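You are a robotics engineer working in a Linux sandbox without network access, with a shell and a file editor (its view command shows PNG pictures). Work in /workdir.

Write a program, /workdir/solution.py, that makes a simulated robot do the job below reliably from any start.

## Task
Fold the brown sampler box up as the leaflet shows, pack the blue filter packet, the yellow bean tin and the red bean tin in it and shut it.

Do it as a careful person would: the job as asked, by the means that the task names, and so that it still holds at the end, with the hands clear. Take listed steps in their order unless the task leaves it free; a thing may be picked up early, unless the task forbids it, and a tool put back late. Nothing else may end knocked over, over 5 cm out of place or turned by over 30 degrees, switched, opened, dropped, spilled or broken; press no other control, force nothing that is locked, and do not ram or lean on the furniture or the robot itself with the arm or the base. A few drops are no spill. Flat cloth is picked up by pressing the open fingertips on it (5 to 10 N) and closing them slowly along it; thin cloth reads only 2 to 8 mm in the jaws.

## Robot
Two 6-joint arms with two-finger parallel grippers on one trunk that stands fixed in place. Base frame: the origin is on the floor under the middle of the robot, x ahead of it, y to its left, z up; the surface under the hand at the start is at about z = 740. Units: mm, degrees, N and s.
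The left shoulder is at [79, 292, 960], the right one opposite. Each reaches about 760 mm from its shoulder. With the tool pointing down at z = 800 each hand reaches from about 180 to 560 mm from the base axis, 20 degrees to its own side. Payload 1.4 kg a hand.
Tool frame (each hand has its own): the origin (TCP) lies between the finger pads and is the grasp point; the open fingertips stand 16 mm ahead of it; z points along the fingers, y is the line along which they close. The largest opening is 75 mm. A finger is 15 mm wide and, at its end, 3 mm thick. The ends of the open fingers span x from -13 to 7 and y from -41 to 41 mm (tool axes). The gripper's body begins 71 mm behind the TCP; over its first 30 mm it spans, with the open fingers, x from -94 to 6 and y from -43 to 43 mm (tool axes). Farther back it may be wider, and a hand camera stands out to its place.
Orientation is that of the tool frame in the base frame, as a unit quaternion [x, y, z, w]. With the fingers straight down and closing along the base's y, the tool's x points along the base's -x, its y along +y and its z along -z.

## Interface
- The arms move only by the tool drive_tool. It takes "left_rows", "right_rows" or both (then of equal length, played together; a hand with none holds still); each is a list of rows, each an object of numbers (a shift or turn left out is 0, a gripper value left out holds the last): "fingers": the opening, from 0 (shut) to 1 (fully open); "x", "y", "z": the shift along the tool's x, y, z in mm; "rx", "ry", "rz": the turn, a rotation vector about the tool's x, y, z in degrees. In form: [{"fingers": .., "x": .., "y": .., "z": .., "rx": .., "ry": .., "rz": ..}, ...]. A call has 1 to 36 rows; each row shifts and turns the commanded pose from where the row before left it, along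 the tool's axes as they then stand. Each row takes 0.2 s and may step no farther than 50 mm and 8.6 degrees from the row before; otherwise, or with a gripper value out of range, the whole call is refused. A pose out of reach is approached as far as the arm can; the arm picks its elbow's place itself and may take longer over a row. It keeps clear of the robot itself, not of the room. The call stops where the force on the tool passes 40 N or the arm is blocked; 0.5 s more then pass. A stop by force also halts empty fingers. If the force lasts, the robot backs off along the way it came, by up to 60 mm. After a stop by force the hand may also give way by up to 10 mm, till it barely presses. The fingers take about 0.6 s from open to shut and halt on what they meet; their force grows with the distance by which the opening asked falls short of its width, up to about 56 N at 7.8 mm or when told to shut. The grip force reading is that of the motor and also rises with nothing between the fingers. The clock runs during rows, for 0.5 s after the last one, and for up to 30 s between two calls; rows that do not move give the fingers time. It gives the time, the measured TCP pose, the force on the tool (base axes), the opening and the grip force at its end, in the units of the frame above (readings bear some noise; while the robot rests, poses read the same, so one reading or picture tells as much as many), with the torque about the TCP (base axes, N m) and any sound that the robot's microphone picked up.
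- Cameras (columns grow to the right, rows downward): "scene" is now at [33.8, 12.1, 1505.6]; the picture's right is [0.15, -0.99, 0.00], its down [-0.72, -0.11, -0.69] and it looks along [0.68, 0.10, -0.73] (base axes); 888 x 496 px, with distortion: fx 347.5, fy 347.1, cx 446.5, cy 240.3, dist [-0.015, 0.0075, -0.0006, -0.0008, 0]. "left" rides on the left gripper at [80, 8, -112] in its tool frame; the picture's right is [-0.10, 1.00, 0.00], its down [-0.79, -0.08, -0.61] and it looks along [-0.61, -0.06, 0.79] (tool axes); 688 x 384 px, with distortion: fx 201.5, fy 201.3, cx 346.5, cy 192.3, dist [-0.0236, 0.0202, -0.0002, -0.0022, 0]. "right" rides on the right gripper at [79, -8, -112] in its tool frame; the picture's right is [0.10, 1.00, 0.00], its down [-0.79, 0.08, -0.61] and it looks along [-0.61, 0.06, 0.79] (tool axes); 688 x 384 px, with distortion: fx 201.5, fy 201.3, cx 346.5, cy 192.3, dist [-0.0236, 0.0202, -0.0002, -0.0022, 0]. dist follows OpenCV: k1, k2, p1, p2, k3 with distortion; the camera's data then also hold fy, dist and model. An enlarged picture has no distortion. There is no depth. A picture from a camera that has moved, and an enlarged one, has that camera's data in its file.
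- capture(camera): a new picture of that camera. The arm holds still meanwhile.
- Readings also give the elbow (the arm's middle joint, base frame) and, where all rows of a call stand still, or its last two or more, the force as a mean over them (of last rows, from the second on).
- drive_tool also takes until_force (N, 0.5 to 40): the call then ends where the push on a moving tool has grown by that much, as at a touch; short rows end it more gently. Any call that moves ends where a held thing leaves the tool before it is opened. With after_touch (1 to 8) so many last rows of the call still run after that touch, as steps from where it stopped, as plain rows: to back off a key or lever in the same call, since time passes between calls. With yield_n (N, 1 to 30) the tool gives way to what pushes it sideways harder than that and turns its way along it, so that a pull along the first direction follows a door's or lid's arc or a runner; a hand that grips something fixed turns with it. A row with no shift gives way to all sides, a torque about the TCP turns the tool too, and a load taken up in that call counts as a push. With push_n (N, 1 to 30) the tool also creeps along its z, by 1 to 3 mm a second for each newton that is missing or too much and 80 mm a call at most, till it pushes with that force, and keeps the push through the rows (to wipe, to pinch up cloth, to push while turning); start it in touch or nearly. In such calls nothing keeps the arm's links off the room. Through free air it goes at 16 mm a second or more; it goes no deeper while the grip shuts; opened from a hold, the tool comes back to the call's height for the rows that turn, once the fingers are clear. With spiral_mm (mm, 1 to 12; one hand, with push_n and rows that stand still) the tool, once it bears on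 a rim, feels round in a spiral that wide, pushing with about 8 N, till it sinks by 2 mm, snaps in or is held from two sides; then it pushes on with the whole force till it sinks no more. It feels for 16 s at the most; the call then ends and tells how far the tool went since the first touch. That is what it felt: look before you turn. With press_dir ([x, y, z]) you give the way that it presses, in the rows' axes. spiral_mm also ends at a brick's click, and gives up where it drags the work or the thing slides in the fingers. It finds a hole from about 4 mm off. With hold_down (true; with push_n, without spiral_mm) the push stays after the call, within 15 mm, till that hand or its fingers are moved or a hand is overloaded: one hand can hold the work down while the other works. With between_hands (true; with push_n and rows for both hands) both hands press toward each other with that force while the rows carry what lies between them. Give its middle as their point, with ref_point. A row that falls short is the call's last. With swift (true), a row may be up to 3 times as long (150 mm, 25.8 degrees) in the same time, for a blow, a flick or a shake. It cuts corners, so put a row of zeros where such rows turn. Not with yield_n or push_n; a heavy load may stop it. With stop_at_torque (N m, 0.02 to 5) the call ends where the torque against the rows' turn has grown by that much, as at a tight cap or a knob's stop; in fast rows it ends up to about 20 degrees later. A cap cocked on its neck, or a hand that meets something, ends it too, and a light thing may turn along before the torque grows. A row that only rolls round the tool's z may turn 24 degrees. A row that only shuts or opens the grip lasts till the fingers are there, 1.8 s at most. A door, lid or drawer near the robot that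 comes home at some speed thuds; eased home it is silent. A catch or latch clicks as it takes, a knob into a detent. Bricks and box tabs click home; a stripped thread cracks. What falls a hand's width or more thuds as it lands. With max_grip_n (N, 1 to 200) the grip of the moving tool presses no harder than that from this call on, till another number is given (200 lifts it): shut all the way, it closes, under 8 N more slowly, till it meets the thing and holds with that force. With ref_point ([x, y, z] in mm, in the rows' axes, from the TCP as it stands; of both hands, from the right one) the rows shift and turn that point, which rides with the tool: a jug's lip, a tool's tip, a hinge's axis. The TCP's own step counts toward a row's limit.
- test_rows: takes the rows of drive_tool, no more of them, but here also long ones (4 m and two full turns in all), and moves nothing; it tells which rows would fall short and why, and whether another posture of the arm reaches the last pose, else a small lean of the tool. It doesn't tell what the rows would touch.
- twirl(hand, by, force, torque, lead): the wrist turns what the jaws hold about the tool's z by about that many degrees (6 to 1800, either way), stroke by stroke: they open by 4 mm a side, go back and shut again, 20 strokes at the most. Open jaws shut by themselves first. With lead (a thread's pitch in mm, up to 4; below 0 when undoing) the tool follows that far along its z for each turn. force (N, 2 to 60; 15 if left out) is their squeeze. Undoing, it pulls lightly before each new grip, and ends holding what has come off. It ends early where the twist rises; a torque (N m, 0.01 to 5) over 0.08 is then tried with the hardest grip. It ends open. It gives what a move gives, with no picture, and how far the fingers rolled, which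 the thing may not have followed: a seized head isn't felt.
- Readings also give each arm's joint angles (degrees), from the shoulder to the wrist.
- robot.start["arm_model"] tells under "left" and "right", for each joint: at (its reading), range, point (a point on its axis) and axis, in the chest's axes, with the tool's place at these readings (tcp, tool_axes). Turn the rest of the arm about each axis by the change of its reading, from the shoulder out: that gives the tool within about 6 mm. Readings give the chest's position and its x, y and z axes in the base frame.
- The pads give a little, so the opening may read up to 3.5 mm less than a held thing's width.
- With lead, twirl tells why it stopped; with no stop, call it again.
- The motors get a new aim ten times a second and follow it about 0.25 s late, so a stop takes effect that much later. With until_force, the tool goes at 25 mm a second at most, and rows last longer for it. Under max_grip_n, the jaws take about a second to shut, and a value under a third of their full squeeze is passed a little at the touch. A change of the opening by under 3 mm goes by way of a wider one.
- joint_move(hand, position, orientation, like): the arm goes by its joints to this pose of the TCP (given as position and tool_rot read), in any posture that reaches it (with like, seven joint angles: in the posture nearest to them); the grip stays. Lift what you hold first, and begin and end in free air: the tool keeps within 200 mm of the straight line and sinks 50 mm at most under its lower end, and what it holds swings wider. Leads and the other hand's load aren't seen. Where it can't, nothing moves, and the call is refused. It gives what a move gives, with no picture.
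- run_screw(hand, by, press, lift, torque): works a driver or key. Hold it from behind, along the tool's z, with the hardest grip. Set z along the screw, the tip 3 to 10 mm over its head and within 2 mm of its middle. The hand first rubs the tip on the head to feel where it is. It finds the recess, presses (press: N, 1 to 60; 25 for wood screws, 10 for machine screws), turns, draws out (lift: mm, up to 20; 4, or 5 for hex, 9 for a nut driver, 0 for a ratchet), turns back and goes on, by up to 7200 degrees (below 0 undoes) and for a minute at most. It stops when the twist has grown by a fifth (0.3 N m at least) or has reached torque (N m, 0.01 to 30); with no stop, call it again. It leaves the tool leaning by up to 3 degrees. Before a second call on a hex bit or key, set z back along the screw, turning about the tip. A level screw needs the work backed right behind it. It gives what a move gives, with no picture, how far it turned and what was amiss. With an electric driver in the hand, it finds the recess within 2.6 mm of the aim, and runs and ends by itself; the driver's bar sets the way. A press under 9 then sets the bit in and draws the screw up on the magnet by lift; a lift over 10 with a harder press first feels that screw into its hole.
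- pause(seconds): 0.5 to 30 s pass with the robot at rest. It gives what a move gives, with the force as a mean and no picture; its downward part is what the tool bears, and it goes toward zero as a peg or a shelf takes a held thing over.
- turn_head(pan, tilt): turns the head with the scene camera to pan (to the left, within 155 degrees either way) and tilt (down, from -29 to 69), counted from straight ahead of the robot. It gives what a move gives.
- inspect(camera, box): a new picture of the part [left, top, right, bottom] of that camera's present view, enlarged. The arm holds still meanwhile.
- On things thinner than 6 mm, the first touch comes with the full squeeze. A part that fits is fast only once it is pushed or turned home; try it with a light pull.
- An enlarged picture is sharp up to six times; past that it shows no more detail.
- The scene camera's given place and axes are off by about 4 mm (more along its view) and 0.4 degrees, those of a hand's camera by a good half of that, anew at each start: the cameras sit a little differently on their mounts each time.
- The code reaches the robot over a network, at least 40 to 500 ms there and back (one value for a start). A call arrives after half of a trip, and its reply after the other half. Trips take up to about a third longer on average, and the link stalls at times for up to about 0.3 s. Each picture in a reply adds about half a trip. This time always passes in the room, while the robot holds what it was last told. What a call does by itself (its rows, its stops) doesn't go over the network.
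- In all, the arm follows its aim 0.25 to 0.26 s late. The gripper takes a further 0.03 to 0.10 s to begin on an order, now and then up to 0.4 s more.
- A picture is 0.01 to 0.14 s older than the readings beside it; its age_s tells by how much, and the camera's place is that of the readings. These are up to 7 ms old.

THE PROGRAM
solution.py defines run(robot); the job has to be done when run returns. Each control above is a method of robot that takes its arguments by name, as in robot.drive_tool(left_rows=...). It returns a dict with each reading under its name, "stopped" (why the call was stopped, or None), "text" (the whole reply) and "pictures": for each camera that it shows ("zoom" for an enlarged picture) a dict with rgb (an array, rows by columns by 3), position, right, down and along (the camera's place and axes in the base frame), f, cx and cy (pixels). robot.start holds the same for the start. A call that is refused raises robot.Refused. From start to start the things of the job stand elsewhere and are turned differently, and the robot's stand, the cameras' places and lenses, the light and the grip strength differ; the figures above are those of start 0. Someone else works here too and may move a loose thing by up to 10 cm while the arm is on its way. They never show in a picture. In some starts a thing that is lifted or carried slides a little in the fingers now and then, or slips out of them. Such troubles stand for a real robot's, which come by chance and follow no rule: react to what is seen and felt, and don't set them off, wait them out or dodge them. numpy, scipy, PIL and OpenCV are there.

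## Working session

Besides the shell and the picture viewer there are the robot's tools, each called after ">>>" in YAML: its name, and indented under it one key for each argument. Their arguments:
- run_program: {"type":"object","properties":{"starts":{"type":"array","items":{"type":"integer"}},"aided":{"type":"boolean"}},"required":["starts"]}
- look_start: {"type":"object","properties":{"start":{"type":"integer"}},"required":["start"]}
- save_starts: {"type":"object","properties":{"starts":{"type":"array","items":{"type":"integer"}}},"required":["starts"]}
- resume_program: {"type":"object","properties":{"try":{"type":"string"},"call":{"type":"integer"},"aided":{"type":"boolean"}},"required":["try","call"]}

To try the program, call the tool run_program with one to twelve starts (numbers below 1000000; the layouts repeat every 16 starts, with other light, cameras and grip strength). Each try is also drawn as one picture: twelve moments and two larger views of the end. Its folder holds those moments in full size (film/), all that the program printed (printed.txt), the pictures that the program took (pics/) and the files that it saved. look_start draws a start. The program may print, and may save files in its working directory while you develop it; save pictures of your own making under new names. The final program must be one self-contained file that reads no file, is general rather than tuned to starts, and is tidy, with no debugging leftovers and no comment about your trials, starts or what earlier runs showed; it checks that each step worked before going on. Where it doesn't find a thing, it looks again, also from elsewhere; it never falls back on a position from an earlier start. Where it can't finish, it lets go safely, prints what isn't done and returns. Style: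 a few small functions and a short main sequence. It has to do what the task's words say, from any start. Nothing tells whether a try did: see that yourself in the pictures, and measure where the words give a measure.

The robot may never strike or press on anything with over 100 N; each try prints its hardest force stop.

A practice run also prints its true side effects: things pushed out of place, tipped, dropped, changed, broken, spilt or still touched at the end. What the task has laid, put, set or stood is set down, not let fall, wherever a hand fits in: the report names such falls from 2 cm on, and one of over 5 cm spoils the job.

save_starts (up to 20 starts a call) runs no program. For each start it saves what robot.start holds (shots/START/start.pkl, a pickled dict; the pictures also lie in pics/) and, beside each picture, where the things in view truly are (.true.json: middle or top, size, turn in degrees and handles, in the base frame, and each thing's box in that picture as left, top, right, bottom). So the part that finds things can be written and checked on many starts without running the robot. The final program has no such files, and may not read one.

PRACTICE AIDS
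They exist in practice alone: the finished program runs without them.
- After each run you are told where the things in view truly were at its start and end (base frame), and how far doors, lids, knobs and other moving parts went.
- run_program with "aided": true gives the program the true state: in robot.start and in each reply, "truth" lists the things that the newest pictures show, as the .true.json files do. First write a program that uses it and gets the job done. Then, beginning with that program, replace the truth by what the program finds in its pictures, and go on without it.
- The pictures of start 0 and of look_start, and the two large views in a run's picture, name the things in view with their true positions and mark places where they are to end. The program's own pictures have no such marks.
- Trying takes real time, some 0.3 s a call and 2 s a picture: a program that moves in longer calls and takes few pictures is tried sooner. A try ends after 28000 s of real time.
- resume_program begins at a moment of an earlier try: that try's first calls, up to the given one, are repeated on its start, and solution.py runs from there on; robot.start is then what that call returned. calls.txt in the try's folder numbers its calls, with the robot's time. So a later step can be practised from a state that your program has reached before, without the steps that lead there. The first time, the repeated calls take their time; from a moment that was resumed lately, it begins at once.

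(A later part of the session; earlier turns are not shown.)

>>> run_program:
  starts: [125,126,127,128,129,130,131,132,133,134,136,137]

```text
start 125: the program ran to its end; ended at 1112 s after 635 calls; force stops 1, the hardest at 40 N; side effects: none; picture: runs/059_start125/film.png
truly, at the start (base frame, mm): brown sampler box middle [422.0, -241.0, 741.0], turned 164.0 degrees; blue filter packet middle [451.0, 220.0, 749.0], turned 8.0 degrees; brown sampler box inside top [422.0, -243.0, 743.0], turned 164.0 degrees; yellow bean tin middle [463.0, 128.0, 750.0], turned -31.0 degrees; red bean tin middle [625.0, 106.0, 750.0], turned 63.0 degrees; brown sampler box right front ear middle [346.0, -97.0, 741.0], turned to -0.0 degrees (shut 90.0, open 0.0); brown sampler box right side middle [313.0, -210.0, 741.0], turned to 0.0 degrees (shut 90.0, open 0.0); brown sampler box front wall middle [455.0, -128.0, 741.0], turned to -0.0 degrees (shut 90.0, open 0.0); brown sampler box wall top middle [463.0, -99.0, 741.0], turned to -0.0 degrees (shut 90.0, open 0.0); brown sampler box inner wall middle [471.0, -71.0, 741.0], turned to -0.0 degrees (shut 90.0, open 0.0); brown sampler box right back ear middle [281.0, -323.0, 741.0], turned to 0.0 degrees (shut 90.0, open 0.0); brown sampler box back wall middle [389.0, -355.0, 741.0], turned to -0.0 degrees (shut 90.0, open 0.0); brown sampler box left front ear middle [563.0, -160.0, 741.0], turned to -0.0 degrees (shut 90.0, open 0.0); brown sampler box left side middle [531.0, -273.0, 741.0], turned to 0.0 degrees (shut 90.0, open 0.0); brown sampler box right lid wing middle [258.0, -438.0, 741.0], turned to 0.0 degrees (shut 90.0, open 0.0); brown sampler box left back ear middle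 [498.0, -386.0, 741.0], turned to 0.0 degrees (shut 90.0, open 0.0)
truly, at the end (base frame, mm): brown sampler box middle [377.0, 17.0, 741.0], turned -176.0 degrees; blue filter packet middle [340.0, 45.0, 752.0], turned 94.0 degrees; brown sampler box inside top [377.0, 16.0, 743.0], turned -176.0 degrees; yellow bean tin middle [413.0, 48.0, 753.0], turned -56.0 degrees; red bean tin middle [377.0, -26.0, 753.0], turned 23.0 degrees; brown sampler box wall top middle [370.0, 106.0, 795.0], turned to 80.4 degrees (shut 90.0, open 0.0)
truly, parts that move: brown sampler box right front ear turns from 90 (shut) to 0 (open) degrees: -0 at the start, -62.5 to 147 on the way, 89.6 at the end; brown sampler box right side turns from 90 (shut) to 0 (open) degrees: 0 at the start, 0 to 155.9 on the way, 89.7 at the end; brown sampler box front wall turns from 90 (shut) to 0 (open) degrees: -0 at the start, -0.3 to 91 on the way, 89.6 at the end; brown sampler box wall top turns from 90 (shut) to 0 (open) degrees: -0 at the start, -0 to 91.8 on the way, 80.4 at the end; brown sampler box inner wall turns from 90 (shut) to 0 (open) degrees: -0 at the start, -0.2 to 111.4 on the way, 98.7 at the end; brown sampler box right back ear turns from 90 (shut) to 0 (open) degrees: 0 at the start, -62.4 to 143 on the way, 85.9 at the end; brown sampler box back wall turns from 90 (shut) to 0 (open) degrees: -0 at the start, -1.9 to 39.3 on the way, 39.3 at the end; brown sampler box left front ear turns from 90 (shut) to 0 (open) degrees: -0 at the start, -61 to 147.9 on the way, 89.6 at the end

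start 126: the program ran to its end; ended at 1119 s after 632 calls; force stops 0; side effects: none; picture: runs/059_start126/film.png
truly, at the start (base frame, mm): brown sampler box middle [427.0, -142.0, 741.0], turned -171.0 degrees; blue filter packet middle [635.0, 81.0, 749.0], turned 16.0 degrees; brown sampler box inside top [428.0, -144.0, 743.0], turned -171.0 degrees; yellow bean tin middle [466.0, 166.0, 750.0], turned -119.0 degrees; red bean tin middle [603.0, 188.0, 750.0], turned -15.0 degrees; brown sampler box right side middle [316.0, -160.0, 741.0], turned to 0.0 degrees (shut 90.0, open 0.0); brown sampler box right front ear middle [297.0, -44.0, 741.0], turned to -0.0 degrees (shut 90.0, open 0.0); brown sampler box front wall middle [409.0, -25.0, 741.0], turned to -0.0 degrees (shut 90.0, open 0.0); brown sampler box wall top middle [404.0, 4.0, 741.0], turned to -0.0 degrees (shut 90.0, open 0.0); brown sampler box inner wall middle [399.0, 34.0, 741.0], turned to -0.0 degrees (shut 90.0, open 0.0); brown sampler box right back ear middle [334.0, -276.0, 741.0], turned to 0.0 degrees (shut 90.0, open 0.0); brown sampler box back wall middle [446.0, -259.0, 741.0], turned to -0.0 degrees (shut 90.0, open 0.0); brown sampler box left side middle [539.0, -124.0, 741.0], turned to 0.0 degrees (shut 90.0, open 0.0); brown sampler box left front ear middle [520.0, -8.0, 741.0], turned to -0.0 degrees (shut 90.0, open 0.0); brown sampler box left back ear middle [557.0, -240.0, 741.0], turned to 0.0 degrees (shut 90.0, open 0.0); brown sampler box right lid wing middle [363.0, -390.0, 741.0], turned to 0.0 degrees (shut 90.0, open 0.0)
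truly, at the end (base frame, mm): brown sampler box middle [387.0, 39.0, 741.0], turned -178.0 degrees; blue filter packet middle [354.0, 69.0, 752.0], turned 92.0 degrees; brown sampler box inside top [387.0, 38.0, 743.0], turned -178.0 degrees; yellow bean tin middle [426.0, 69.0, 753.0], turned -177.0 degrees; red bean tin middle [386.0, -1.0, 753.0], turned -44.0 degrees; brown sampler box wall top middle [383.0, 128.0, 795.0], turned to 80.7 degrees (shut 90.0, open 0.0); brown sampler box front wall middle [383.0, 131.0, 768.0], turned to 89.5 degrees (shut 90.0, open 0.0)
truly, parts that move: brown sampler box right side turns from 90 (shut) to 0 (open) degrees: 0 at the start, 0 to 153.5 on the way, 89.6 at the end; brown sampler box right front ear turns from 90 (shut) to 0 (open) degrees: -0 at the start, -54.2 to 145.9 on the way, 89.6 at the end; brown sampler box front wall turns from 90 (shut) to 0 (open) degrees: -0 at the start, -0.3 to 90.8 on the way, 89.5 at the end; brown sampler box wall top turns from 90 (shut) to 0 (open) degrees: -0 at the start, -0 to 96.4 on the way, 80.7 at the end; brown sampler box inner wall turns from 90 (shut) to 0 (open) degrees: -0 at the start, -0 to 104.8 on the way, 98.4 at the end; brown sampler box right back ear turns from 90 (shut) to 0 (open) degrees: 0 at the start, -54.2 to 143.9 on the way, 85.7 at the end; brown sampler box back wall turns from 90 (shut) to 0 (open) degrees: -0 at the start, -2.1 to 39.3 on the way, 39.2 at the end; brown sampler box left side turns from 90 (shut) to 0 (open) degrees: 0 at the start, 0 to 151.1 on the way, 91.2 at the end

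start 127: the program ran to its end; ended at 1089 s after 621 calls; force stops 0; side effects: none; picture: runs/059_start127/film.png
truly, at the start (base frame, mm): brown sampler box middle [455.0, -279.0, 741.0], turned 162.0 degrees; blue filter packet middle [589.0, 167.0, 749.0], turned -114.0 degrees; brown sampler box inside top [455.0, -280.0, 743.0], turned 162.0 degrees; yellow bean tin middle [455.0, 151.0, 750.0], turned -142.0 degrees; red bean tin middle [444.0, 31.0, 750.0], turned 98.0 degrees; brown sampler box right side middle [348.0, -244.0, 741.0], turned to -0.0 degrees (shut 90.0, open 0.0); brown sampler box right front ear middle [384.0, -132.0, 741.0], turned to -0.0 degrees (shut 90.0, open 0.0); brown sampler box right back ear middle [312.0, -356.0, 741.0], turned to 0.0 degrees (shut 90.0, open 0.0); brown sampler box front wall middle [492.0, -166.0, 741.0], turned to -0.0 degrees (shut 90.0, open 0.0); brown sampler box wall top middle [501.0, -137.0, 741.0], turned to -0.0 degrees (shut 90.0, open 0.0); brown sampler box inner wall middle [510.0, -109.0, 741.0], turned to -0.0 degrees (shut 90.0, open 0.0); brown sampler box back wall middle [419.0, -391.0, 741.0], turned to -0.0 degrees (shut 90.0, open 0.0); brown sampler box right lid wing middle [286.0, -471.0, 741.0], turned to 0.0 degrees (shut 90.0, open 0.0); brown sampler box left side middle [563.0, -313.0, 741.0], turned to -0.0 degrees (shut 90.0, open 0.0); brown sampler box left front ear middle [599.0, -201.0, 741.0], turned to -0.0 degrees (shut 90.0, open 0.0); brown sampler box lid middle [385.0, -499.0, 741.0], turned to 0.0 degrees (shut 90.0, open 0.0)
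truly, at the end (base frame, mm): brown sampler box middle [424.0, 44.0, 741.0], turned -178.0 degrees; blue filter packet middle [390.0, 73.0, 752.0], turned -88.0 degrees; brown sampler box inside top [424.0, 42.0, 743.0], turned -178.0 degrees; yellow bean tin middle [461.0, 74.0, 753.0], turned -95.0 degrees; red bean tin middle [422.0, 2.0, 753.0], turned 70.0 degrees; brown sampler box wall top middle [421.0, 132.0, 795.0], turned to 81.8 degrees (shut 90.0, open 0.0)
truly, parts that move: brown sampler box right side turns from 90 (shut) to 0 (open) degrees: -0 at the start, -0 to 159 on the way, 89.6 at the end; brown sampler box right front ear turns from 90 (shut) to 0 (open) degrees: -0 at the start, -72.2 to 147.3 on the way, 89.6 at the end; brown sampler box right back ear turns from 90 (shut) to 0 (open) degrees: 0 at the start, -72.1 to 140.6 on the way, 85 at the end; brown sampler box front wall turns from 90 (shut) to 0 (open) degrees: -0 at the start, -0.3 to 91.2 on the way, 89.5 at the end; brown sampler box wall top turns from 90 (shut) to 0 (open) degrees: -0 at the start, -0 to 97.9 on the way, 81.8 at the end; brown sampler box inner wall turns from 90 (shut) to 0 (open) degrees: -0 at the start, -0 to 110.7 on the way, 97.4 at the end; brown sampler box back wall turns from 90 (shut) to 0 (open) degrees: -0 at the start, -0.5 to 39.3 on the way, 39.3 at the end; brown sampler box right lid wing turns from 90 (shut) to 0 (open) degrees: 0 at the start, 0 to 167.1 on the way, 89.7 at the end

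start 128: the program ran to its end; ended at 1148 s after 689 calls; force stops 0; side effects: none; picture: runs/059_start128/film.png
truly, at the start (base frame, mm): brown sampler box middle [498.0, -94.0, 741.0], turned 160.0 degrees; blue filter packet middle [612.0, 196.0, 749.0], turned -138.0 degrees; brown sampler box inside top [497.0, -96.0, 743.0], turned 160.0 degrees; yellow bean tin middle [403.0, 151.0, 750.0], turned 87.0 degrees; red bean tin middle [701.0, 77.0, 750.0], turned -99.0 degrees; brown sampler box right back ear middle [352.0, -167.0, 741.0], turned to 0.0 degrees (shut 90.0, open 0.0); brown sampler box right side middle [391.0, -56.0, 741.0], turned to 0.0 degrees (shut 90.0, open 0.0); brown sampler box right lid wing middle [322.0, -281.0, 741.0], turned to 0.0 degrees (shut 90.0, open 0.0); brown sampler box back wall middle [458.0, -205.0, 741.0], turned to -0.0 degrees (shut 90.0, open 0.0); brown sampler box right front ear middle [431.0, 55.0, 741.0], turned to -0.0 degrees (shut 90.0, open 0.0); brown sampler box lid middle [420.0, -312.0, 741.0], turned to 0.0 degrees (shut 90.0, open 0.0); brown sampler box front wall middle [538.0, 17.0, 741.0], turned to -0.0 degrees (shut 90.0, open 0.0); brown sampler box left back ear middle [565.0, -243.0, 741.0], turned to 0.0 degrees (shut 90.0, open 0.0); brown sampler box inner wall middle [558.0, 73.0, 741.0], turned to -0.0 degrees (shut 90.0, open 0.0); brown sampler box wall top middle [548.0, 46.0, 741.0], turned to -0.0 degrees (shut 90.0, open 0.0); brown sampler box left side middle [605.0, -132.0, 741.0], turned to 0.0 degrees (shut 90.0, open 0.0)
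truly, at the end (base frame, mm): brown sampler box middle [428.0, 32.0, 741.0], turned -178.0 degrees; blue filter packet middle [391.0, 60.0, 752.0], turned -88.0 degrees; brown sampler box inside top [428.0, 30.0, 743.0], turned -178.0 degrees; yellow bean tin middle [464.0, 60.0, 753.0], turned 169.0 degrees; red bean tin middle [427.0, -12.0, 753.0], turned 160.0 degrees
truly, parts that move: brown sampler box right back ear turns from 90 (shut) to 0 (open) degrees: 0 at the start, -67.7 to 141.2 on the way, 85.2 at the end; brown sampler box right side turns from 90 (shut) to 0 (open) degrees: 0 at the start, 0 to 157.6 on the way, 89.6 at the end; brown sampler box right lid wing turns from 90 (shut) to 0 (open) degrees: 0 at the start, 0 to 165.4 on the way, 90.2 at the end; brown sampler box back wall turns from 90 (shut) to 0 (open) degrees: -0 at the start, -0.4 to 39.3 on the way, 39.3 at the end; brown sampler box right front ear turns from 90 (shut) to 0 (open) degrees: -0 at the start, -67.7 to 147.9 on the way, 89.6 at the end; brown sampler box lid turns from 90 (shut) to 0 (open) degrees: 0 at the start, -1.6 to 94.1 on the way, 94.1 at the end; brown sampler box front wall turns from 90 (shut) to 0 (open) degrees: -0 at the start, -0.3 to 91.1 on the way, 89.5 at the end; brown sampler box left back ear turns from 90 (shut) to 0 (open) degrees: 0 at the start, -56.2 to 158.3 on the way, 93.6 at the end

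start 129: the program ran to its end; ended at 1220 s after 667 calls; force stops 0; side effects: none; picture: runs/059_start129/film.png
truly, at the start (base frame, mm): brown sampler box middle [494.0, -131.0, 741.0], turned 155.0 degrees; blue filter packet middle [517.0, 203.0, 749.0], turned -158.0 degrees; brown sampler box inside top [494.0, -133.0, 743.0], turned 155.0 degrees; yellow bean tin middle [377.0, 123.0, 750.0], turned -130.0 degrees; red bean tin middle [712.0, 174.0, 750.0], turned -141.0 degrees; brown sampler box right back ear middle [343.0, -191.0, 741.0], turned to 0.0 degrees (shut 90.0, open 0.0); brown sampler box right side middle [392.0, -84.0, 741.0], turned to 0.0 degrees (shut 90.0, open 0.0); brown sampler box right lid wing middle [303.0, -301.0, 741.0], turned to 0.0 degrees (shut 90.0, open 0.0); brown sampler box back wall middle [445.0, -239.0, 741.0], turned to -0.0 degrees (shut 90.0, open 0.0); brown sampler box right front ear middle [441.0, 23.0, 741.0], turned to -0.0 degrees (shut 90.0, open 0.0); brown sampler box lid middle [398.0, -341.0, 741.0], turned to 0.0 degrees (shut 90.0, open 0.0); brown sampler box front wall middle [544.0, -24.0, 741.0], turned to -0.0 degrees (shut 90.0, open 0.0); brown sampler box wall top middle [557.0, 3.0, 741.0], turned to -0.0 degrees (shut 90.0, open 0.0); brown sampler box left back ear middle [548.0, -285.0, 741.0], turned to 0.0 degrees (shut 90.0, open 0.0); brown sampler box left side middle [597.0, -179.0, 741.0], turned to -0.0 degrees (shut 90.0, open 0.0); brown sampler box inner wall middle [569.0, 30.0, 741.0], turned to -0.0 degrees (shut 90.0, open 0.0)
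truly, at the end (base frame, mm): brown sampler box middle [429.0, 19.0, 741.0], turned -179.0 degrees; blue filter packet middle [398.0, 48.0, 752.0], turned -90.0 degrees; brown sampler box inside top [429.0, 17.0, 743.0], turned -179.0 degrees; yellow bean tin middle [467.0, 46.0, 753.0], turned -56.0 degrees; red bean tin middle [427.0, -23.0, 753.0], turned 116.0 degrees
truly, parts that move: brown sampler box right back ear turns from 90 (shut) to 0 (open) degrees: 0 at the start, -70.6 to 144.9 on the way, 86.5 at the end; brown sampler box right side turns from 90 (shut) to 0 (open) degrees: 0 at the start, 0 to 158.5 on the way, 89.6 at the end; brown sampler box right lid wing turns from 90 (shut) to 0 (open) degrees: 0 at the start, 0 to 167.4 on the way, 90 at the end; brown sampler box back wall turns from 90 (shut) to 0 (open) degrees: -0 at the start, -1.1 to 90.5 on the way, 87.8 at the end; brown sampler box right front ear turns from 90 (shut) to 0 (open) degrees: -0 at the start, -70.6 to 147.7 on the way, 89.6 at the end; brown sampler box lid turns from 90 (shut) to 0 (open) degrees: 0 at the start, -1.4 to 93.9 on the way, 93.8 at the end; brown sampler box front wall turns from 90 (shut) to 0 (open) degrees: -0 at the start, -0.4 to 90.9 on the way, 89.5 at the end; brown sampler box wall top turns from 90 (shut) to 0 (open) degrees: -0 at the start, -0 to 98 on the way, 81.9 at the end

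start 130: the program ran to its end; ended at 1237 s after 652 calls; force stops 1, the hardest at 40 N; side effects: none; picture: runs/059_start130/film.png
truly, at the start (base frame, mm): brown sampler box middle [390.0, -216.0, 741.0], turned -175.0 degrees; blue filter packet middle [563.0, 48.0, 749.0], turned -23.0 degrees; brown sampler box inside top [390.0, -217.0, 743.0], turned -175.0 degrees; yellow bean tin middle [298.0, 60.0, 750.0], turned 102.0 degrees; red bean tin middle [442.0, 153.0, 750.0], turned -61.0 degrees; brown sampler box right front ear middle [268.0, -108.0, 741.0], turned to -0.0 degrees (shut 90.0, open 0.0); brown sampler box front wall middle [380.0, -98.0, 741.0], turned to -0.0 degrees (shut 90.0, open 0.0); brown sampler box wall top middle [378.0, -68.0, 741.0], turned to -0.0 degrees (shut 90.0, open 0.0); brown sampler box right side middle [277.0, -225.0, 741.0], turned to 0.0 degrees (shut 90.0, open 0.0); brown sampler box inner wall middle [376.0, -39.0, 741.0], turned to -0.0 degrees (shut 90.0, open 0.0); brown sampler box left front ear middle [493.0, -89.0, 741.0], turned to -0.0 degrees (shut 90.0, open 0.0); brown sampler box left side middle [503.0, -207.0, 741.0], turned to 0.0 degrees (shut 90.0, open 0.0); brown sampler box right back ear middle [287.0, -342.0, 741.0], turned to 0.0 degrees (shut 90.0, open 0.0); brown sampler box back wall middle [400.0, -334.0, 741.0], turned to -0.0 degrees (shut 90.0, open 0.0); brown sampler box left back ear middle [512.0, -324.0, 741.0], turned to 0.0 degrees (shut 90.0, open 0.0); brown sampler box right lid wing middle [307.0, -458.0, 741.0], turned to 0.0 degrees (shut 90.0, open 0.0)
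truly, at the end (base frame, mm): brown sampler box middle [390.0, 26.0, 741.0], turned 180.0 degrees; blue filter packet middle [357.0, 55.0, 752.0], turned -90.0 degrees; brown sampler box inside top [390.0, 24.0, 743.0], turned 180.0 degrees; yellow bean tin middle [431.0, 55.0, 753.0], turned -168.0 degrees; red bean tin middle [390.0, -13.0, 753.0], turned -92.0 degrees; brown sampler box wall top middle [390.0, 115.0, 795.0], turned to 81.3 degrees (shut 90.0, open 0.0)
truly, parts that move: brown sampler box right front ear turns from 90 (shut) to 0 (open) degrees: -0 at the start, -74.6 to 147.8 on the way, 89.6 at the end; brown sampler box front wall turns from 90 (shut) to 0 (open) degrees: -0 at the start, -0.3 to 90.8 on the way, 89.5 at the end; brown sampler box wall top turns from 90 (shut) to 0 (open) degrees: -0 at the start, -0 to 93.3 on the way, 81.3 at the end; brown sampler box right side turns from 90 (shut) to 0 (open) degrees: 0 at the start, 0 to 159.7 on the way, 89.6 at the end; brown sampler box inner wall turns from 90 (shut) to 0 (open) degrees: -0 at the start, -0.4 to 110.6 on the way, 97.8 at the end; brown sampler box left front ear turns from 90 (shut) to 0 (open) degrees: -0 at the start, -31.1 to 147.3 on the way, 89.6 at the end; brown sampler box left side turns from 90 (shut) to 0 (open) degrees: 0 at the start, 0 to 147.6 on the way, 89.6 at the end; brown sampler box right back ear turns from 90 (shut) to 0 (open) degrees: 0 at the start, -74.6 to 141.2 on the way, 85.4 at the end

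start 131: the program ran to its end; ended at 1277 s after 636 calls; force stops 3, the hardest at 40 N; side effects: none; picture: runs/059_start131/film.png
truly, at the start (base frame, mm): brown sampler box middle [377.0, -251.0, 741.0], turned 153.0 degrees; blue filter packet middle [502.0, 27.0, 749.0], turned 120.0 degrees; brown sampler box inside top [376.0, -253.0, 743.0], turned 153.0 degrees; yellow bean tin middle [403.0, 25.0, 750.0], turned 164.0 degrees; red bean tin middle [424.0, 192.0, 750.0], turned -166.0 degrees; brown sampler box right side middle [276.0, -201.0, 741.0], turned to 0.0 degrees (shut 90.0, open 0.0); brown sampler box front wall middle [430.0, -145.0, 741.0], turned to -0.0 degrees (shut 90.0, open 0.0); brown sampler box back wall middle [324.0, -357.0, 741.0], turned to -0.0 degrees (shut 90.0, open 0.0); brown sampler box left side middle [478.0, -302.0, 741.0], turned to -0.0 degrees (shut 90.0, open 0.0); brown sampler box wall top middle [443.0, -119.0, 741.0], turned to -0.0 degrees (shut 90.0, open 0.0); brown sampler box right front ear middle [328.0, -96.0, 741.0], turned to -0.0 degrees (shut 90.0, open 0.0); brown sampler box right back ear middle [223.0, -306.0, 741.0], turned to 0.0 degrees (shut 90.0, open 0.0); brown sampler box left front ear middle [531.0, -197.0, 741.0], turned to -0.0 degrees (shut 90.0, open 0.0); brown sampler box inner wall middle [456.0, -92.0, 741.0], turned to -0.0 degrees (shut 90.0, open 0.0); brown sampler box left back ear middle [425.0, -407.0, 741.0], turned to 0.0 degrees (shut 90.0, open 0.0); brown sampler box lid middle [273.0, -458.0, 741.0], turned to -0.0 degrees (shut 90.0, open 0.0)
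truly, at the end (base frame, mm): brown sampler box middle [385.0, 27.0, 741.0], turned -177.0 degrees; blue filter packet middle [353.0, 56.0, 752.0], turned 93.0 degrees; brown sampler box inside top [385.0, 26.0, 743.0], turned -177.0 degrees; yellow bean tin middle [422.0, 56.0, 753.0], turned -163.0 degrees; red bean tin middle [384.0, -13.0, 753.0], turned -179.0 degrees; brown sampler box wall top middle [381.0, 116.0, 795.0], turned to 81.1 degrees (shut 90.0, open 0.0)
truly, parts that move: brown sampler box right side turns from 90 (shut) to 0 (open) degrees: 0 at the start, 0 to 156.7 on the way, 89.6 at the end; brown sampler box front wall turns from 90 (shut) to 0 (open) degrees: -0 at the start, -0.3 to 90.9 on the way, 89.5 at the end; brown sampler box back wall turns from 90 (shut) to 0 (open) degrees: -0 at the start, -1.9 to 39.4 on the way, 39.4 at the end; brown sampler box left side turns from 90 (shut) to 0 (open) degrees: -0 at the start, -0 to 147.7 on the way, 89.6 at the end; brown sampler box wall top turns from 90 (shut) to 0 (open) degrees: -0 at the start, -0.1 to 97.6 on the way, 81.1 at the end; brown sampler box right front ear turns from 90 (shut) to 0 (open) degrees: -0 at the start, -64.9 to 151 on the way, 89.6 at the end; brown sampler box right back ear turns from 90 (shut) to 0 (open) degrees: 0 at the start, -64.9 to 144.2 on the way, 85.3 at the end; brown sampler box left front ear turns from 90 (shut) to 0 (open) degrees: -0 at the start, -31.4 to 148.6 on the way, 89.6 at the end

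start 132: the program ran to its end; ended at 1603 s after 839 calls; force stops 6, the hardest at 48 N; side effects: none; picture: runs/059_start132/film.png
truly, at the start (base frame, mm): brown sampler box middle [453.0, -129.0, 741.0], turned -171.0 degrees; blue filter packet middle [604.0, 277.0, 749.0], turned 0.0 degrees; brown sampler box inside top [453.0, -131.0, 743.0], turned -171.0 degrees; yellow bean tin middle [498.0, 206.0, 750.0], turned 37.0 degrees; red bean tin middle [607.0, 127.0, 750.0], turned -106.0 degrees; brown sampler box right front ear middle [322.0, -31.0, 741.0], turned to -0.0 degrees (shut 90.0, open 0.0); brown sampler box right side middle [341.0, -147.0, 741.0], turned to 0.0 degrees (shut 90.0, open 0.0); brown sampler box front wall middle [434.0, -12.0, 741.0], turned to -0.0 degrees (shut 90.0, open 0.0); brown sampler box wall top middle [429.0, 17.0, 741.0], turned to -0.0 degrees (shut 90.0, open 0.0); brown sampler box inner wall middle [424.0, 46.0, 741.0], turned to -0.0 degrees (shut 90.0, open 0.0); brown sampler box right back ear middle [360.0, -263.0, 741.0], turned to 0.0 degrees (shut 90.0, open 0.0); brown sampler box back wall middle [472.0, -246.0, 741.0], turned to -0.0 degrees (shut 90.0, open 0.0); brown sampler box left front ear middle [545.0, 5.0, 741.0], turned to -0.0 degrees (shut 90.0, open 0.0); brown sampler box left side middle [564.0, -111.0, 741.0], turned to 0.0 degrees (shut 90.0, open 0.0); brown sampler box right lid wing middle [389.0, -377.0, 741.0], turned to 0.0 degrees (shut 90.0, open 0.0); brown sampler box left back ear middle [583.0, -227.0, 741.0], turned to 0.0 degrees (shut 90.0, open 0.0)
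truly, at the end (base frame, mm): brown sampler box middle [405.0, 31.0, 741.0], turned 178.0 degrees; blue filter packet middle [369.0, 63.0, 752.0], turned 88.0 degrees; brown sampler box inside top [405.0, 30.0, 743.0], turned 178.0 degrees; yellow bean tin middle [445.0, 57.0, 753.0], turned 109.0 degrees; red bean tin middle [399.0, -12.0, 753.0], turned 162.0 degrees; brown sampler box wall top middle [408.0, 120.0, 795.0], turned to 80.9 degrees (shut 90.0, open 0.0)
truly, parts that move: brown sampler box right front ear turns from 90 (shut) to 0 (open) degrees: -0 at the start, -48.3 to 147 on the way, 89.6 at the end; brown sampler box right side turns from 90 (shut) to 0 (open) degrees: 0 at the start, 0 to 151.9 on the way, 89.6 at the end; brown sampler box front wall turns from 90 (shut) to 0 (open) degrees: -0 at the start, -0.3 to 90.8 on the way, 89.5 at the end; brown sampler box wall top turns from 90 (shut) to 0 (open) degrees: -0 at the start, -0.1 to 98.1 on the way, 80.9 at the end; brown sampler box inner wall turns from 90 (shut) to 0 (open) degrees: -0 at the start, -0.4 to 111.6 on the way, 98.2 at the end; brown sampler box right back ear turns from 90 (shut) to 0 (open) degrees: 0 at the start, -48.3 to 146.7 on the way, 86.2 at the end; brown sampler box back wall turns from 90 (shut) to 0 (open) degrees: -0 at the start, -1.8 to 39.4 on the way, 39.4 at the end; brown sampler box left front ear turns from 90 (shut) to 0 (open) degrees: -0 at the start, -28.9 to 145.8 on the way, 89.6 at the end

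start 133: the program ran to its end; ended at 1132 s after 663 calls; force stops 0; side effects: none; picture: runs/059_start133/film.png
truly, at the start (base frame, mm): brown sampler box middle [375.0, -151.0, 741.0], turned 173.0 degrees; blue filter packet middle [500.0, 128.0, 749.0], turned -45.0 degrees; brown sampler box inside top [374.0, -153.0, 743.0], turned 173.0 degrees; yellow bean tin middle [361.0, 109.0, 750.0], turned 153.0 degrees; red bean tin middle [603.0, 160.0, 750.0], turned -102.0 degrees; brown sampler box right side middle [262.0, -137.0, 741.0], turned to -0.0 degrees (shut 90.0, open 0.0); brown sampler box inner wall middle [398.0, 25.0, 741.0], turned to -0.0 degrees (shut 90.0, open 0.0); brown sampler box right back ear middle [247.0, -253.0, 741.0], turned to 0.0 degrees (shut 90.0, open 0.0); brown sampler box back wall middle [359.0, -269.0, 741.0], turned to -0.0 degrees (shut 90.0, open 0.0); brown sampler box wall top middle [394.0, -4.0, 741.0], turned to -0.0 degrees (shut 90.0, open 0.0); brown sampler box right front ear middle [278.0, -20.0, 741.0], turned to -0.0 degrees (shut 90.0, open 0.0); brown sampler box front wall middle [390.0, -34.0, 741.0], turned to -0.0 degrees (shut 90.0, open 0.0); brown sampler box left side middle [487.0, -166.0, 741.0], turned to -0.0 degrees (shut 90.0, open 0.0); brown sampler box left back ear middle [471.0, -283.0, 741.0], turned to 0.0 degrees (shut 90.0, open 0.0); brown sampler box right lid wing middle [242.0, -371.0, 741.0], turned to 0.0 degrees (shut 90.0, open 0.0); brown sampler box lid middle [345.0, -381.0, 741.0], turned to 0.0 degrees (shut 90.0, open 0.0)
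truly, at the end (base frame, mm): brown sampler box middle [383.0, 27.0, 741.0], turned -179.0 degrees; blue filter packet middle [348.0, 58.0, 752.0], turned -89.0 degrees; brown sampler box inside top [383.0, 25.0, 743.0], turned -179.0 degrees; yellow bean tin middle [422.0, 55.0, 753.0], turned -131.0 degrees; red bean tin middle [384.0, -15.0, 753.0], turned -151.0 degrees; brown sampler box wall top middle [382.0, 115.0, 795.0], turned to 80.7 degrees (shut 90.0, open 0.0)
truly, parts that move: brown sampler box right side turns from 90 (shut) to 0 (open) degrees: -0 at the start, -0 to 158.8 on the way, 89.7 at the end; brown sampler box inner wall turns from 90 (shut) to 0 (open) degrees: -0 at the start, -0.1 to 103.6 on the way, 98.4 at the end; brown sampler box right back ear turns from 90 (shut) to 0 (open) degrees: 0 at the start, -71.6 to 142.6 on the way, 84.8 at the end; brown sampler box back wall turns from 90 (shut) to 0 (open) degrees: -0 at the start, -0.7 to 39.1 on the way, 39.1 at the end; brown sampler box wall top turns from 90 (shut) to 0 (open) degrees: -0 at the start, -0 to 96.3 on the way, 80.7 at the end; brown sampler box right front ear turns from 90 (shut) to 0 (open) degrees: -0 at the start, -71.7 to 146.3 on the way, 89.6 at the end; brown sampler box front wall turns from 90 (shut) to 0 (open) degrees: -0 at the start, -0.4 to 90.8 on the way, 89.5 at the end; brown sampler box left side turns from 90 (shut) to 0 (open) degrees: -0 at the start, -0 to 156.8 on the way, 91.1 at the end

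start 134: the program ran to its end; ended at 1142 s after 702 calls; force stops 1, the hardest at 40 N; side effects: none; picture: runs/059_start134/film.png
truly, at the start (base frame, mm): brown sampler box middle [429.0, -128.0, 741.0], turned 177.0 degrees; blue filter packet middle [647.0, -15.0, 749.0], turned -3.0 degrees; brown sampler box inside top [429.0, -130.0, 743.0], turned 177.0 degrees; yellow bean tin middle [262.0, 92.0, 750.0], turned 103.0 degrees; red bean tin middle [657.0, 79.0, 750.0], turned -140.0 degrees; brown sampler box right side middle [316.0, -122.0, 741.0], turned to 0.0 degrees (shut 90.0, open 0.0); brown sampler box right back ear middle [310.0, -239.0, 741.0], turned to 0.0 degrees (shut 90.0, open 0.0); brown sampler box right front ear middle [323.0, -5.0, 741.0], turned to -0.0 degrees (shut 90.0, open 0.0); brown sampler box back wall middle [423.0, -246.0, 741.0], turned to -0.0 degrees (shut 90.0, open 0.0); brown sampler box front wall middle [436.0, -10.0, 741.0], turned to -0.0 degrees (shut 90.0, open 0.0); brown sampler box wall top middle [438.0, 20.0, 741.0], turned to -0.0 degrees (shut 90.0, open 0.0); brown sampler box inner wall middle [439.0, 49.0, 741.0], turned to -0.0 degrees (shut 90.0, open 0.0); brown sampler box right lid wing middle [313.0, -357.0, 741.0], turned to 0.0 degrees (shut 90.0, open 0.0); brown sampler box left side middle [542.0, -135.0, 741.0], turned to 0.0 degrees (shut 90.0, open 0.0); brown sampler box lid middle [416.0, -359.0, 741.0], turned to 0.0 degrees (shut 90.0, open 0.0); brown sampler box left back ear middle [535.0, -252.0, 741.0], turned to 0.0 degrees (shut 90.0, open 0.0)
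truly, at the end (base frame, mm): brown sampler box middle [385.0, 9.0, 741.0], turned -175.0 degrees; blue filter packet middle [353.0, 37.0, 752.0], turned 95.0 degrees; brown sampler box inside top [385.0, 8.0, 743.0], turned -175.0 degrees; yellow bean tin middle [423.0, 40.0, 753.0], turned -162.0 degrees; red bean tin middle [387.0, -28.0, 753.0], turned -165.0 degrees; leaflet middle [653.0, -407.0, 873.0], turned -95.0 degrees
truly, parts that move: brown sampler box right side turns from 90 (shut) to 0 (open) degrees: 0 at the start, 0 to 158.3 on the way, 89.6 at the end; brown sampler box right back ear turns from 90 (shut) to 0 (open) degrees: 0 at the start, -70 to 149.4 on the way, 89.2 at the end; brown sampler box right front ear turns from 90 (shut) to 0 (open) degrees: -0 at the start, -70.1 to 147.2 on the way, 89.6 at the end; brown sampler box back wall turns from 90 (shut) to 0 (open) degrees: -0 at the start, -2.1 to 39.2 on the way, 39.2 at the end; brown sampler box front wall turns from 90 (shut) to 0 (open) degrees: -0 at the start, -0.3 to 90.8 on the way, 89.5 at the end; brown sampler box wall top turns from 90 (shut) to 0 (open) degrees: -0 at the start, -0.1 to 97.1 on the way, 83 at the end; brown sampler box inner wall turns from 90 (shut) to 0 (open) degrees: -0 at the start, -0 to 111.5 on the way, 96.1 at the end; brown sampler box right lid wing turns from 90 (shut) to 0 (open) degrees: 0 at the start, 0 to 166.4 on the way, 89.7 at the end

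start 136: the program ran to its end; ended at 1174 s after 675 calls; force stops 0; side effects: none; picture: runs/059_start136/film.png
truly, at the start (base frame, mm): brown sampler box middle [452.0, -92.0, 741.0], turned 142.0 degrees; blue filter packet middle [680.0, 117.0, 749.0], turned 70.0 degrees; brown sampler box inside top [451.0, -94.0, 743.0], turned 142.0 degrees; yellow bean tin middle [563.0, 219.0, 750.0], turned -133.0 degrees; red bean tin middle [432.0, 173.0, 750.0], turned 125.0 degrees; brown sampler box right front ear middle [434.0, 70.0, 741.0], turned to -0.0 degrees (shut 90.0, open 0.0); brown sampler box right back ear middle [291.0, -117.0, 741.0], turned to 0.0 degrees (shut 90.0, open 0.0); brown sampler box right side middle [362.0, -23.0, 741.0], turned to 0.0 degrees (shut 90.0, open 0.0); brown sampler box right lid wing middle [227.0, -216.0, 741.0], turned to 0.0 degrees (shut 90.0, open 0.0); brown sampler box wall top middle [542.0, 25.0, 741.0], turned to -0.0 degrees (shut 90.0, open 0.0); brown sampler box inner wall middle [560.0, 48.0, 741.0], turned to -0.0 degrees (shut 90.0, open 0.0); brown sampler box front wall middle [524.0, 1.0, 741.0], turned to -0.0 degrees (shut 90.0, open 0.0); brown sampler box back wall middle [380.0, -186.0, 741.0], turned to -0.0 degrees (shut 90.0, open 0.0); brown sampler box lid middle [311.0, -276.0, 741.0], turned to -0.0 degrees (shut 90.0, open 0.0); brown sampler box left back ear middle [470.0, -255.0, 741.0], turned to 0.0 degrees (shut 90.0, open 0.0); brown sampler box lid flap middle [245.0, -361.0, 741.0], turned to -0.0 degrees (shut 90.0, open 0.0)
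truly, at the end (base frame, mm): brown sampler box middle [431.0, 22.0, 741.0], turned 179.0 degrees; blue filter packet middle [397.0, 53.0, 752.0], turned 88.0 degrees; brown sampler box inside top [431.0, 20.0, 743.0], turned 179.0 degrees; yellow bean tin middle [470.0, 49.0, 753.0], turned -149.0 degrees; red bean tin middle [428.0, -17.0, 753.0], turned 109.0 degrees
truly, parts that move: brown sampler box right front ear turns from 90 (shut) to 0 (open) degrees: -0 at the start, -71 to 144.9 on the way, 89.6 at the end; brown sampler box right back ear turns from 90 (shut) to 0 (open) degrees: 0 at the start, -71 to 146.6 on the way, 85.4 at the end; brown sampler box right side turns from 90 (shut) to 0 (open) degrees: 0 at the start, 0 to 158.6 on the way, 89.6 at the end; brown sampler box right lid wing turns from 90 (shut) to 0 (open) degrees: 0 at the start, 0 to 164.6 on the way, 90.2 at the end; brown sampler box wall top turns from 90 (shut) to 0 (open) degrees: -0 at the start, -0.1 to 98 on the way, 81 at the end; brown sampler box inner wall turns from 90 (shut) to 0 (open) degrees: -0 at the start, -0.2 to 111.2 on the way, 98.1 at the end; brown sampler box front wall turns from 90 (shut) to 0 (open) degrees: -0 at the start, -0.3 to 90.8 on the way, 89.5 at the end; brown sampler box back wall turns from 90 (shut) to 0 (open) degrees: -0 at the start, -2 to 39.5 on the way, 39.5 at the end

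start 137: the program ran to its end; ended at 1019 s after 622 calls; force stops 0; side effects: none; picture: runs/059_start137/film.png
truly, at the start (base frame, mm): brown sampler box middle [370.0, -31.0, 741.0], turned 152.0 degrees; blue filter packet middle [227.0, 332.0, 749.0], turned -118.0 degrees; brown sampler box inside top [369.0, -33.0, 743.0], turned 152.0 degrees; yellow bean tin middle [529.0, 209.0, 750.0], turned -116.0 degrees; red bean tin middle [225.0, 161.0, 750.0], turned 45.0 degrees; brown sampler box right side middle [270.0, 23.0, 741.0], turned to 0.0 degrees (shut 90.0, open 0.0); brown sampler box right front ear middle [326.0, 126.0, 741.0], turned to -0.0 degrees (shut 90.0, open 0.0); brown sampler box right back ear middle [215.0, -81.0, 741.0], turned to 0.0 degrees (shut 90.0, open 0.0); brown sampler box back wall middle [314.0, -135.0, 741.0], turned to -0.0 degrees (shut 90.0, open 0.0); brown sampler box inner wall middle [454.0, 125.0, 741.0], turned to -0.0 degrees (shut 90.0, open 0.0); brown sampler box wall top middle [440.0, 99.0, 741.0], turned to -0.0 degrees (shut 90.0, open 0.0); brown sampler box front wall middle [426.0, 73.0, 741.0], turned to -0.0 degrees (shut 90.0, open 0.0); brown sampler box right lid wing middle [168.0, -189.0, 741.0], turned to 0.0 degrees (shut 90.0, open 0.0); brown sampler box left side middle [470.0, -85.0, 741.0], turned to 0.0 degrees (shut 90.0, open 0.0); brown sampler box lid middle [260.0, -235.0, 741.0], turned to 0.0 degrees (shut 90.0, open 0.0); brown sampler box left back ear middle [414.0, -188.0, 741.0], turned to 0.0 degrees (shut 90.0, open 0.0)
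truly, at the end (base frame, mm): brown sampler box middle [388.0, 23.0, 741.0], turned -177.0 degrees; blue filter packet middle [352.0, 53.0, 752.0], turned -88.0 degrees; brown sampler box inside top [388.0, 22.0, 743.0], turned -177.0 degrees; yellow bean tin middle [425.0, 55.0, 753.0], turned -143.0 degrees; red bean tin middle [388.0, -16.0, 753.0], turned 1.0 degrees; brown sampler box wall top middle [384.0, 112.0, 795.0], turned to 81.1 degrees (shut 90.0, open 0.0)
truly, parts that move: brown sampler box right side turns from 90 (shut) to 0 (open) degrees: 0 at the start, 0 to 158.3 on the way, 89.7 at the end; brown sampler box right front ear turns from 90 (shut) to 0 (open) degrees: -0 at the start, -70 to 147.4 on the way, 89.6 at the end; brown sampler box right back ear turns from 90 (shut) to 0 (open) degrees: 0 at the start, -70 to 141.9 on the way, 84.7 at the end; brown sampler box back wall turns from 90 (shut) to 0 (open) degrees: -0 at the start, -1.8 to 39.3 on the way, 39.3 at the end; brown sampler box inner wall turns from 90 (shut) to 0 (open) degrees: -0 at the start, -0 to 110.8 on the way, 98 at the end; brown sampler box wall top turns from 90 (shut) to 0 (open) degrees: -0 at the start, -0 to 98.5 on the way, 81.1 at the end; brown sampler box front wall turns from 90 (shut) to 0 (open) degrees: -0 at the start, -0.3 to 91.1 on the way, 89.5 at the end; brown sampler box right lid wing turns from 90 (shut) to 0 (open) degrees: 0 at the start, 0 to 166.5 on the way, 89.7 at the end
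```

```bash
cd /workdir && for d in runs/059_*; do echo "== $d: $(cat $d/printed.txt | head -5)"; ls $d | tr '\n' ' '; echo; ls $d/pics/*zoom*.png | tail -1; done
```

```text
== runs/059_start125: 
calls.txt film film.png pics printed.txt solution.py 
runs/059_start125/pics/686_zoom.png
== runs/059_start126: 
calls.txt film film.png pics printed.txt solution.py 
runs/059_start126/pics/684_zoom.png
== runs/059_start127: 
calls.txt film film.png pics printed.txt solution.py 
runs/059_start127/pics/674_zoom.png
== runs/059_start128: 
calls.txt film film.png pics printed.txt solution.py 
runs/059_start128/pics/742_zoom.png
== runs/059_start129: 
calls.txt film film.png pics printed.txt solution.py 
runs/059_start129/pics/720_zoom.png
== runs/059_start130: 
calls.txt film film.png pics printed.txt solution.py 
runs/059_start130/pics/705_zoom.png
== runs/059_start131: 
calls.txt film film.png pics printed.txt solution.py 
runs/059_start131/pics/689_zoom.png
== runs/059_start132: 
calls.txt film film.png pics printed.txt solution.py 
runs/059_start132/pics/894_zoom.png
== runs/059_start133: 
calls.txt film film.png pics printed.txt solution.py 
runs/059_start133/pics/714_zoom.png
== runs/059_start134: 
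calls.txt film film.png pics printed.txt solution.py 
runs/059_start134/pics/755_zoom.png
== runs/059_start136: 
calls.txt film film.png pics printed.txt solution.py 
runs/059_start136/pics/729_zoom.png
== runs/059_start137: 
calls.txt film film.png pics printed.txt solution.py 
runs/059_start137/pics/673_zoom.png
```

View /workdir/runs/059_start125/film.png

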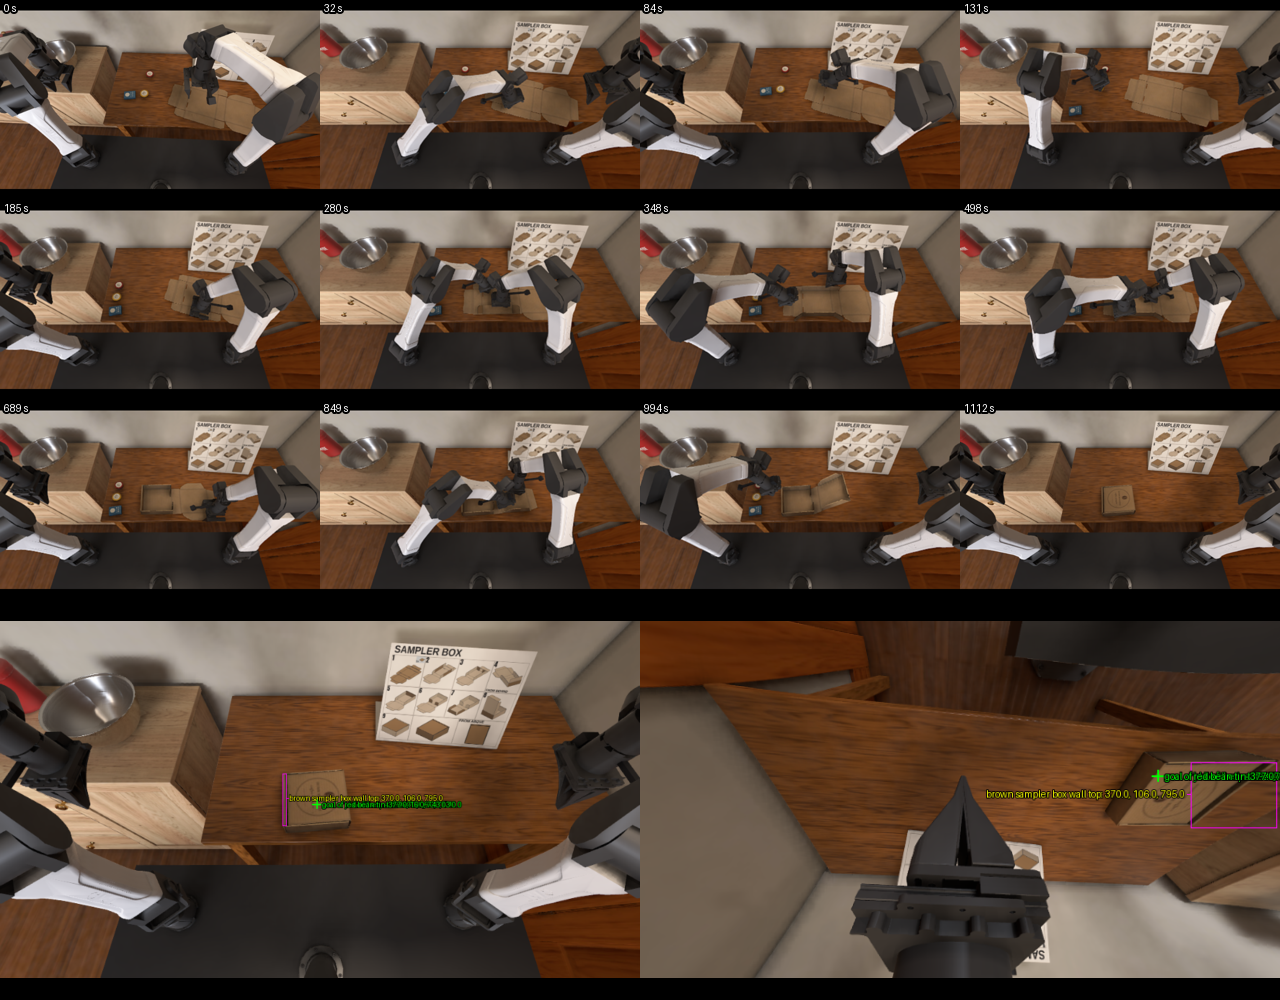

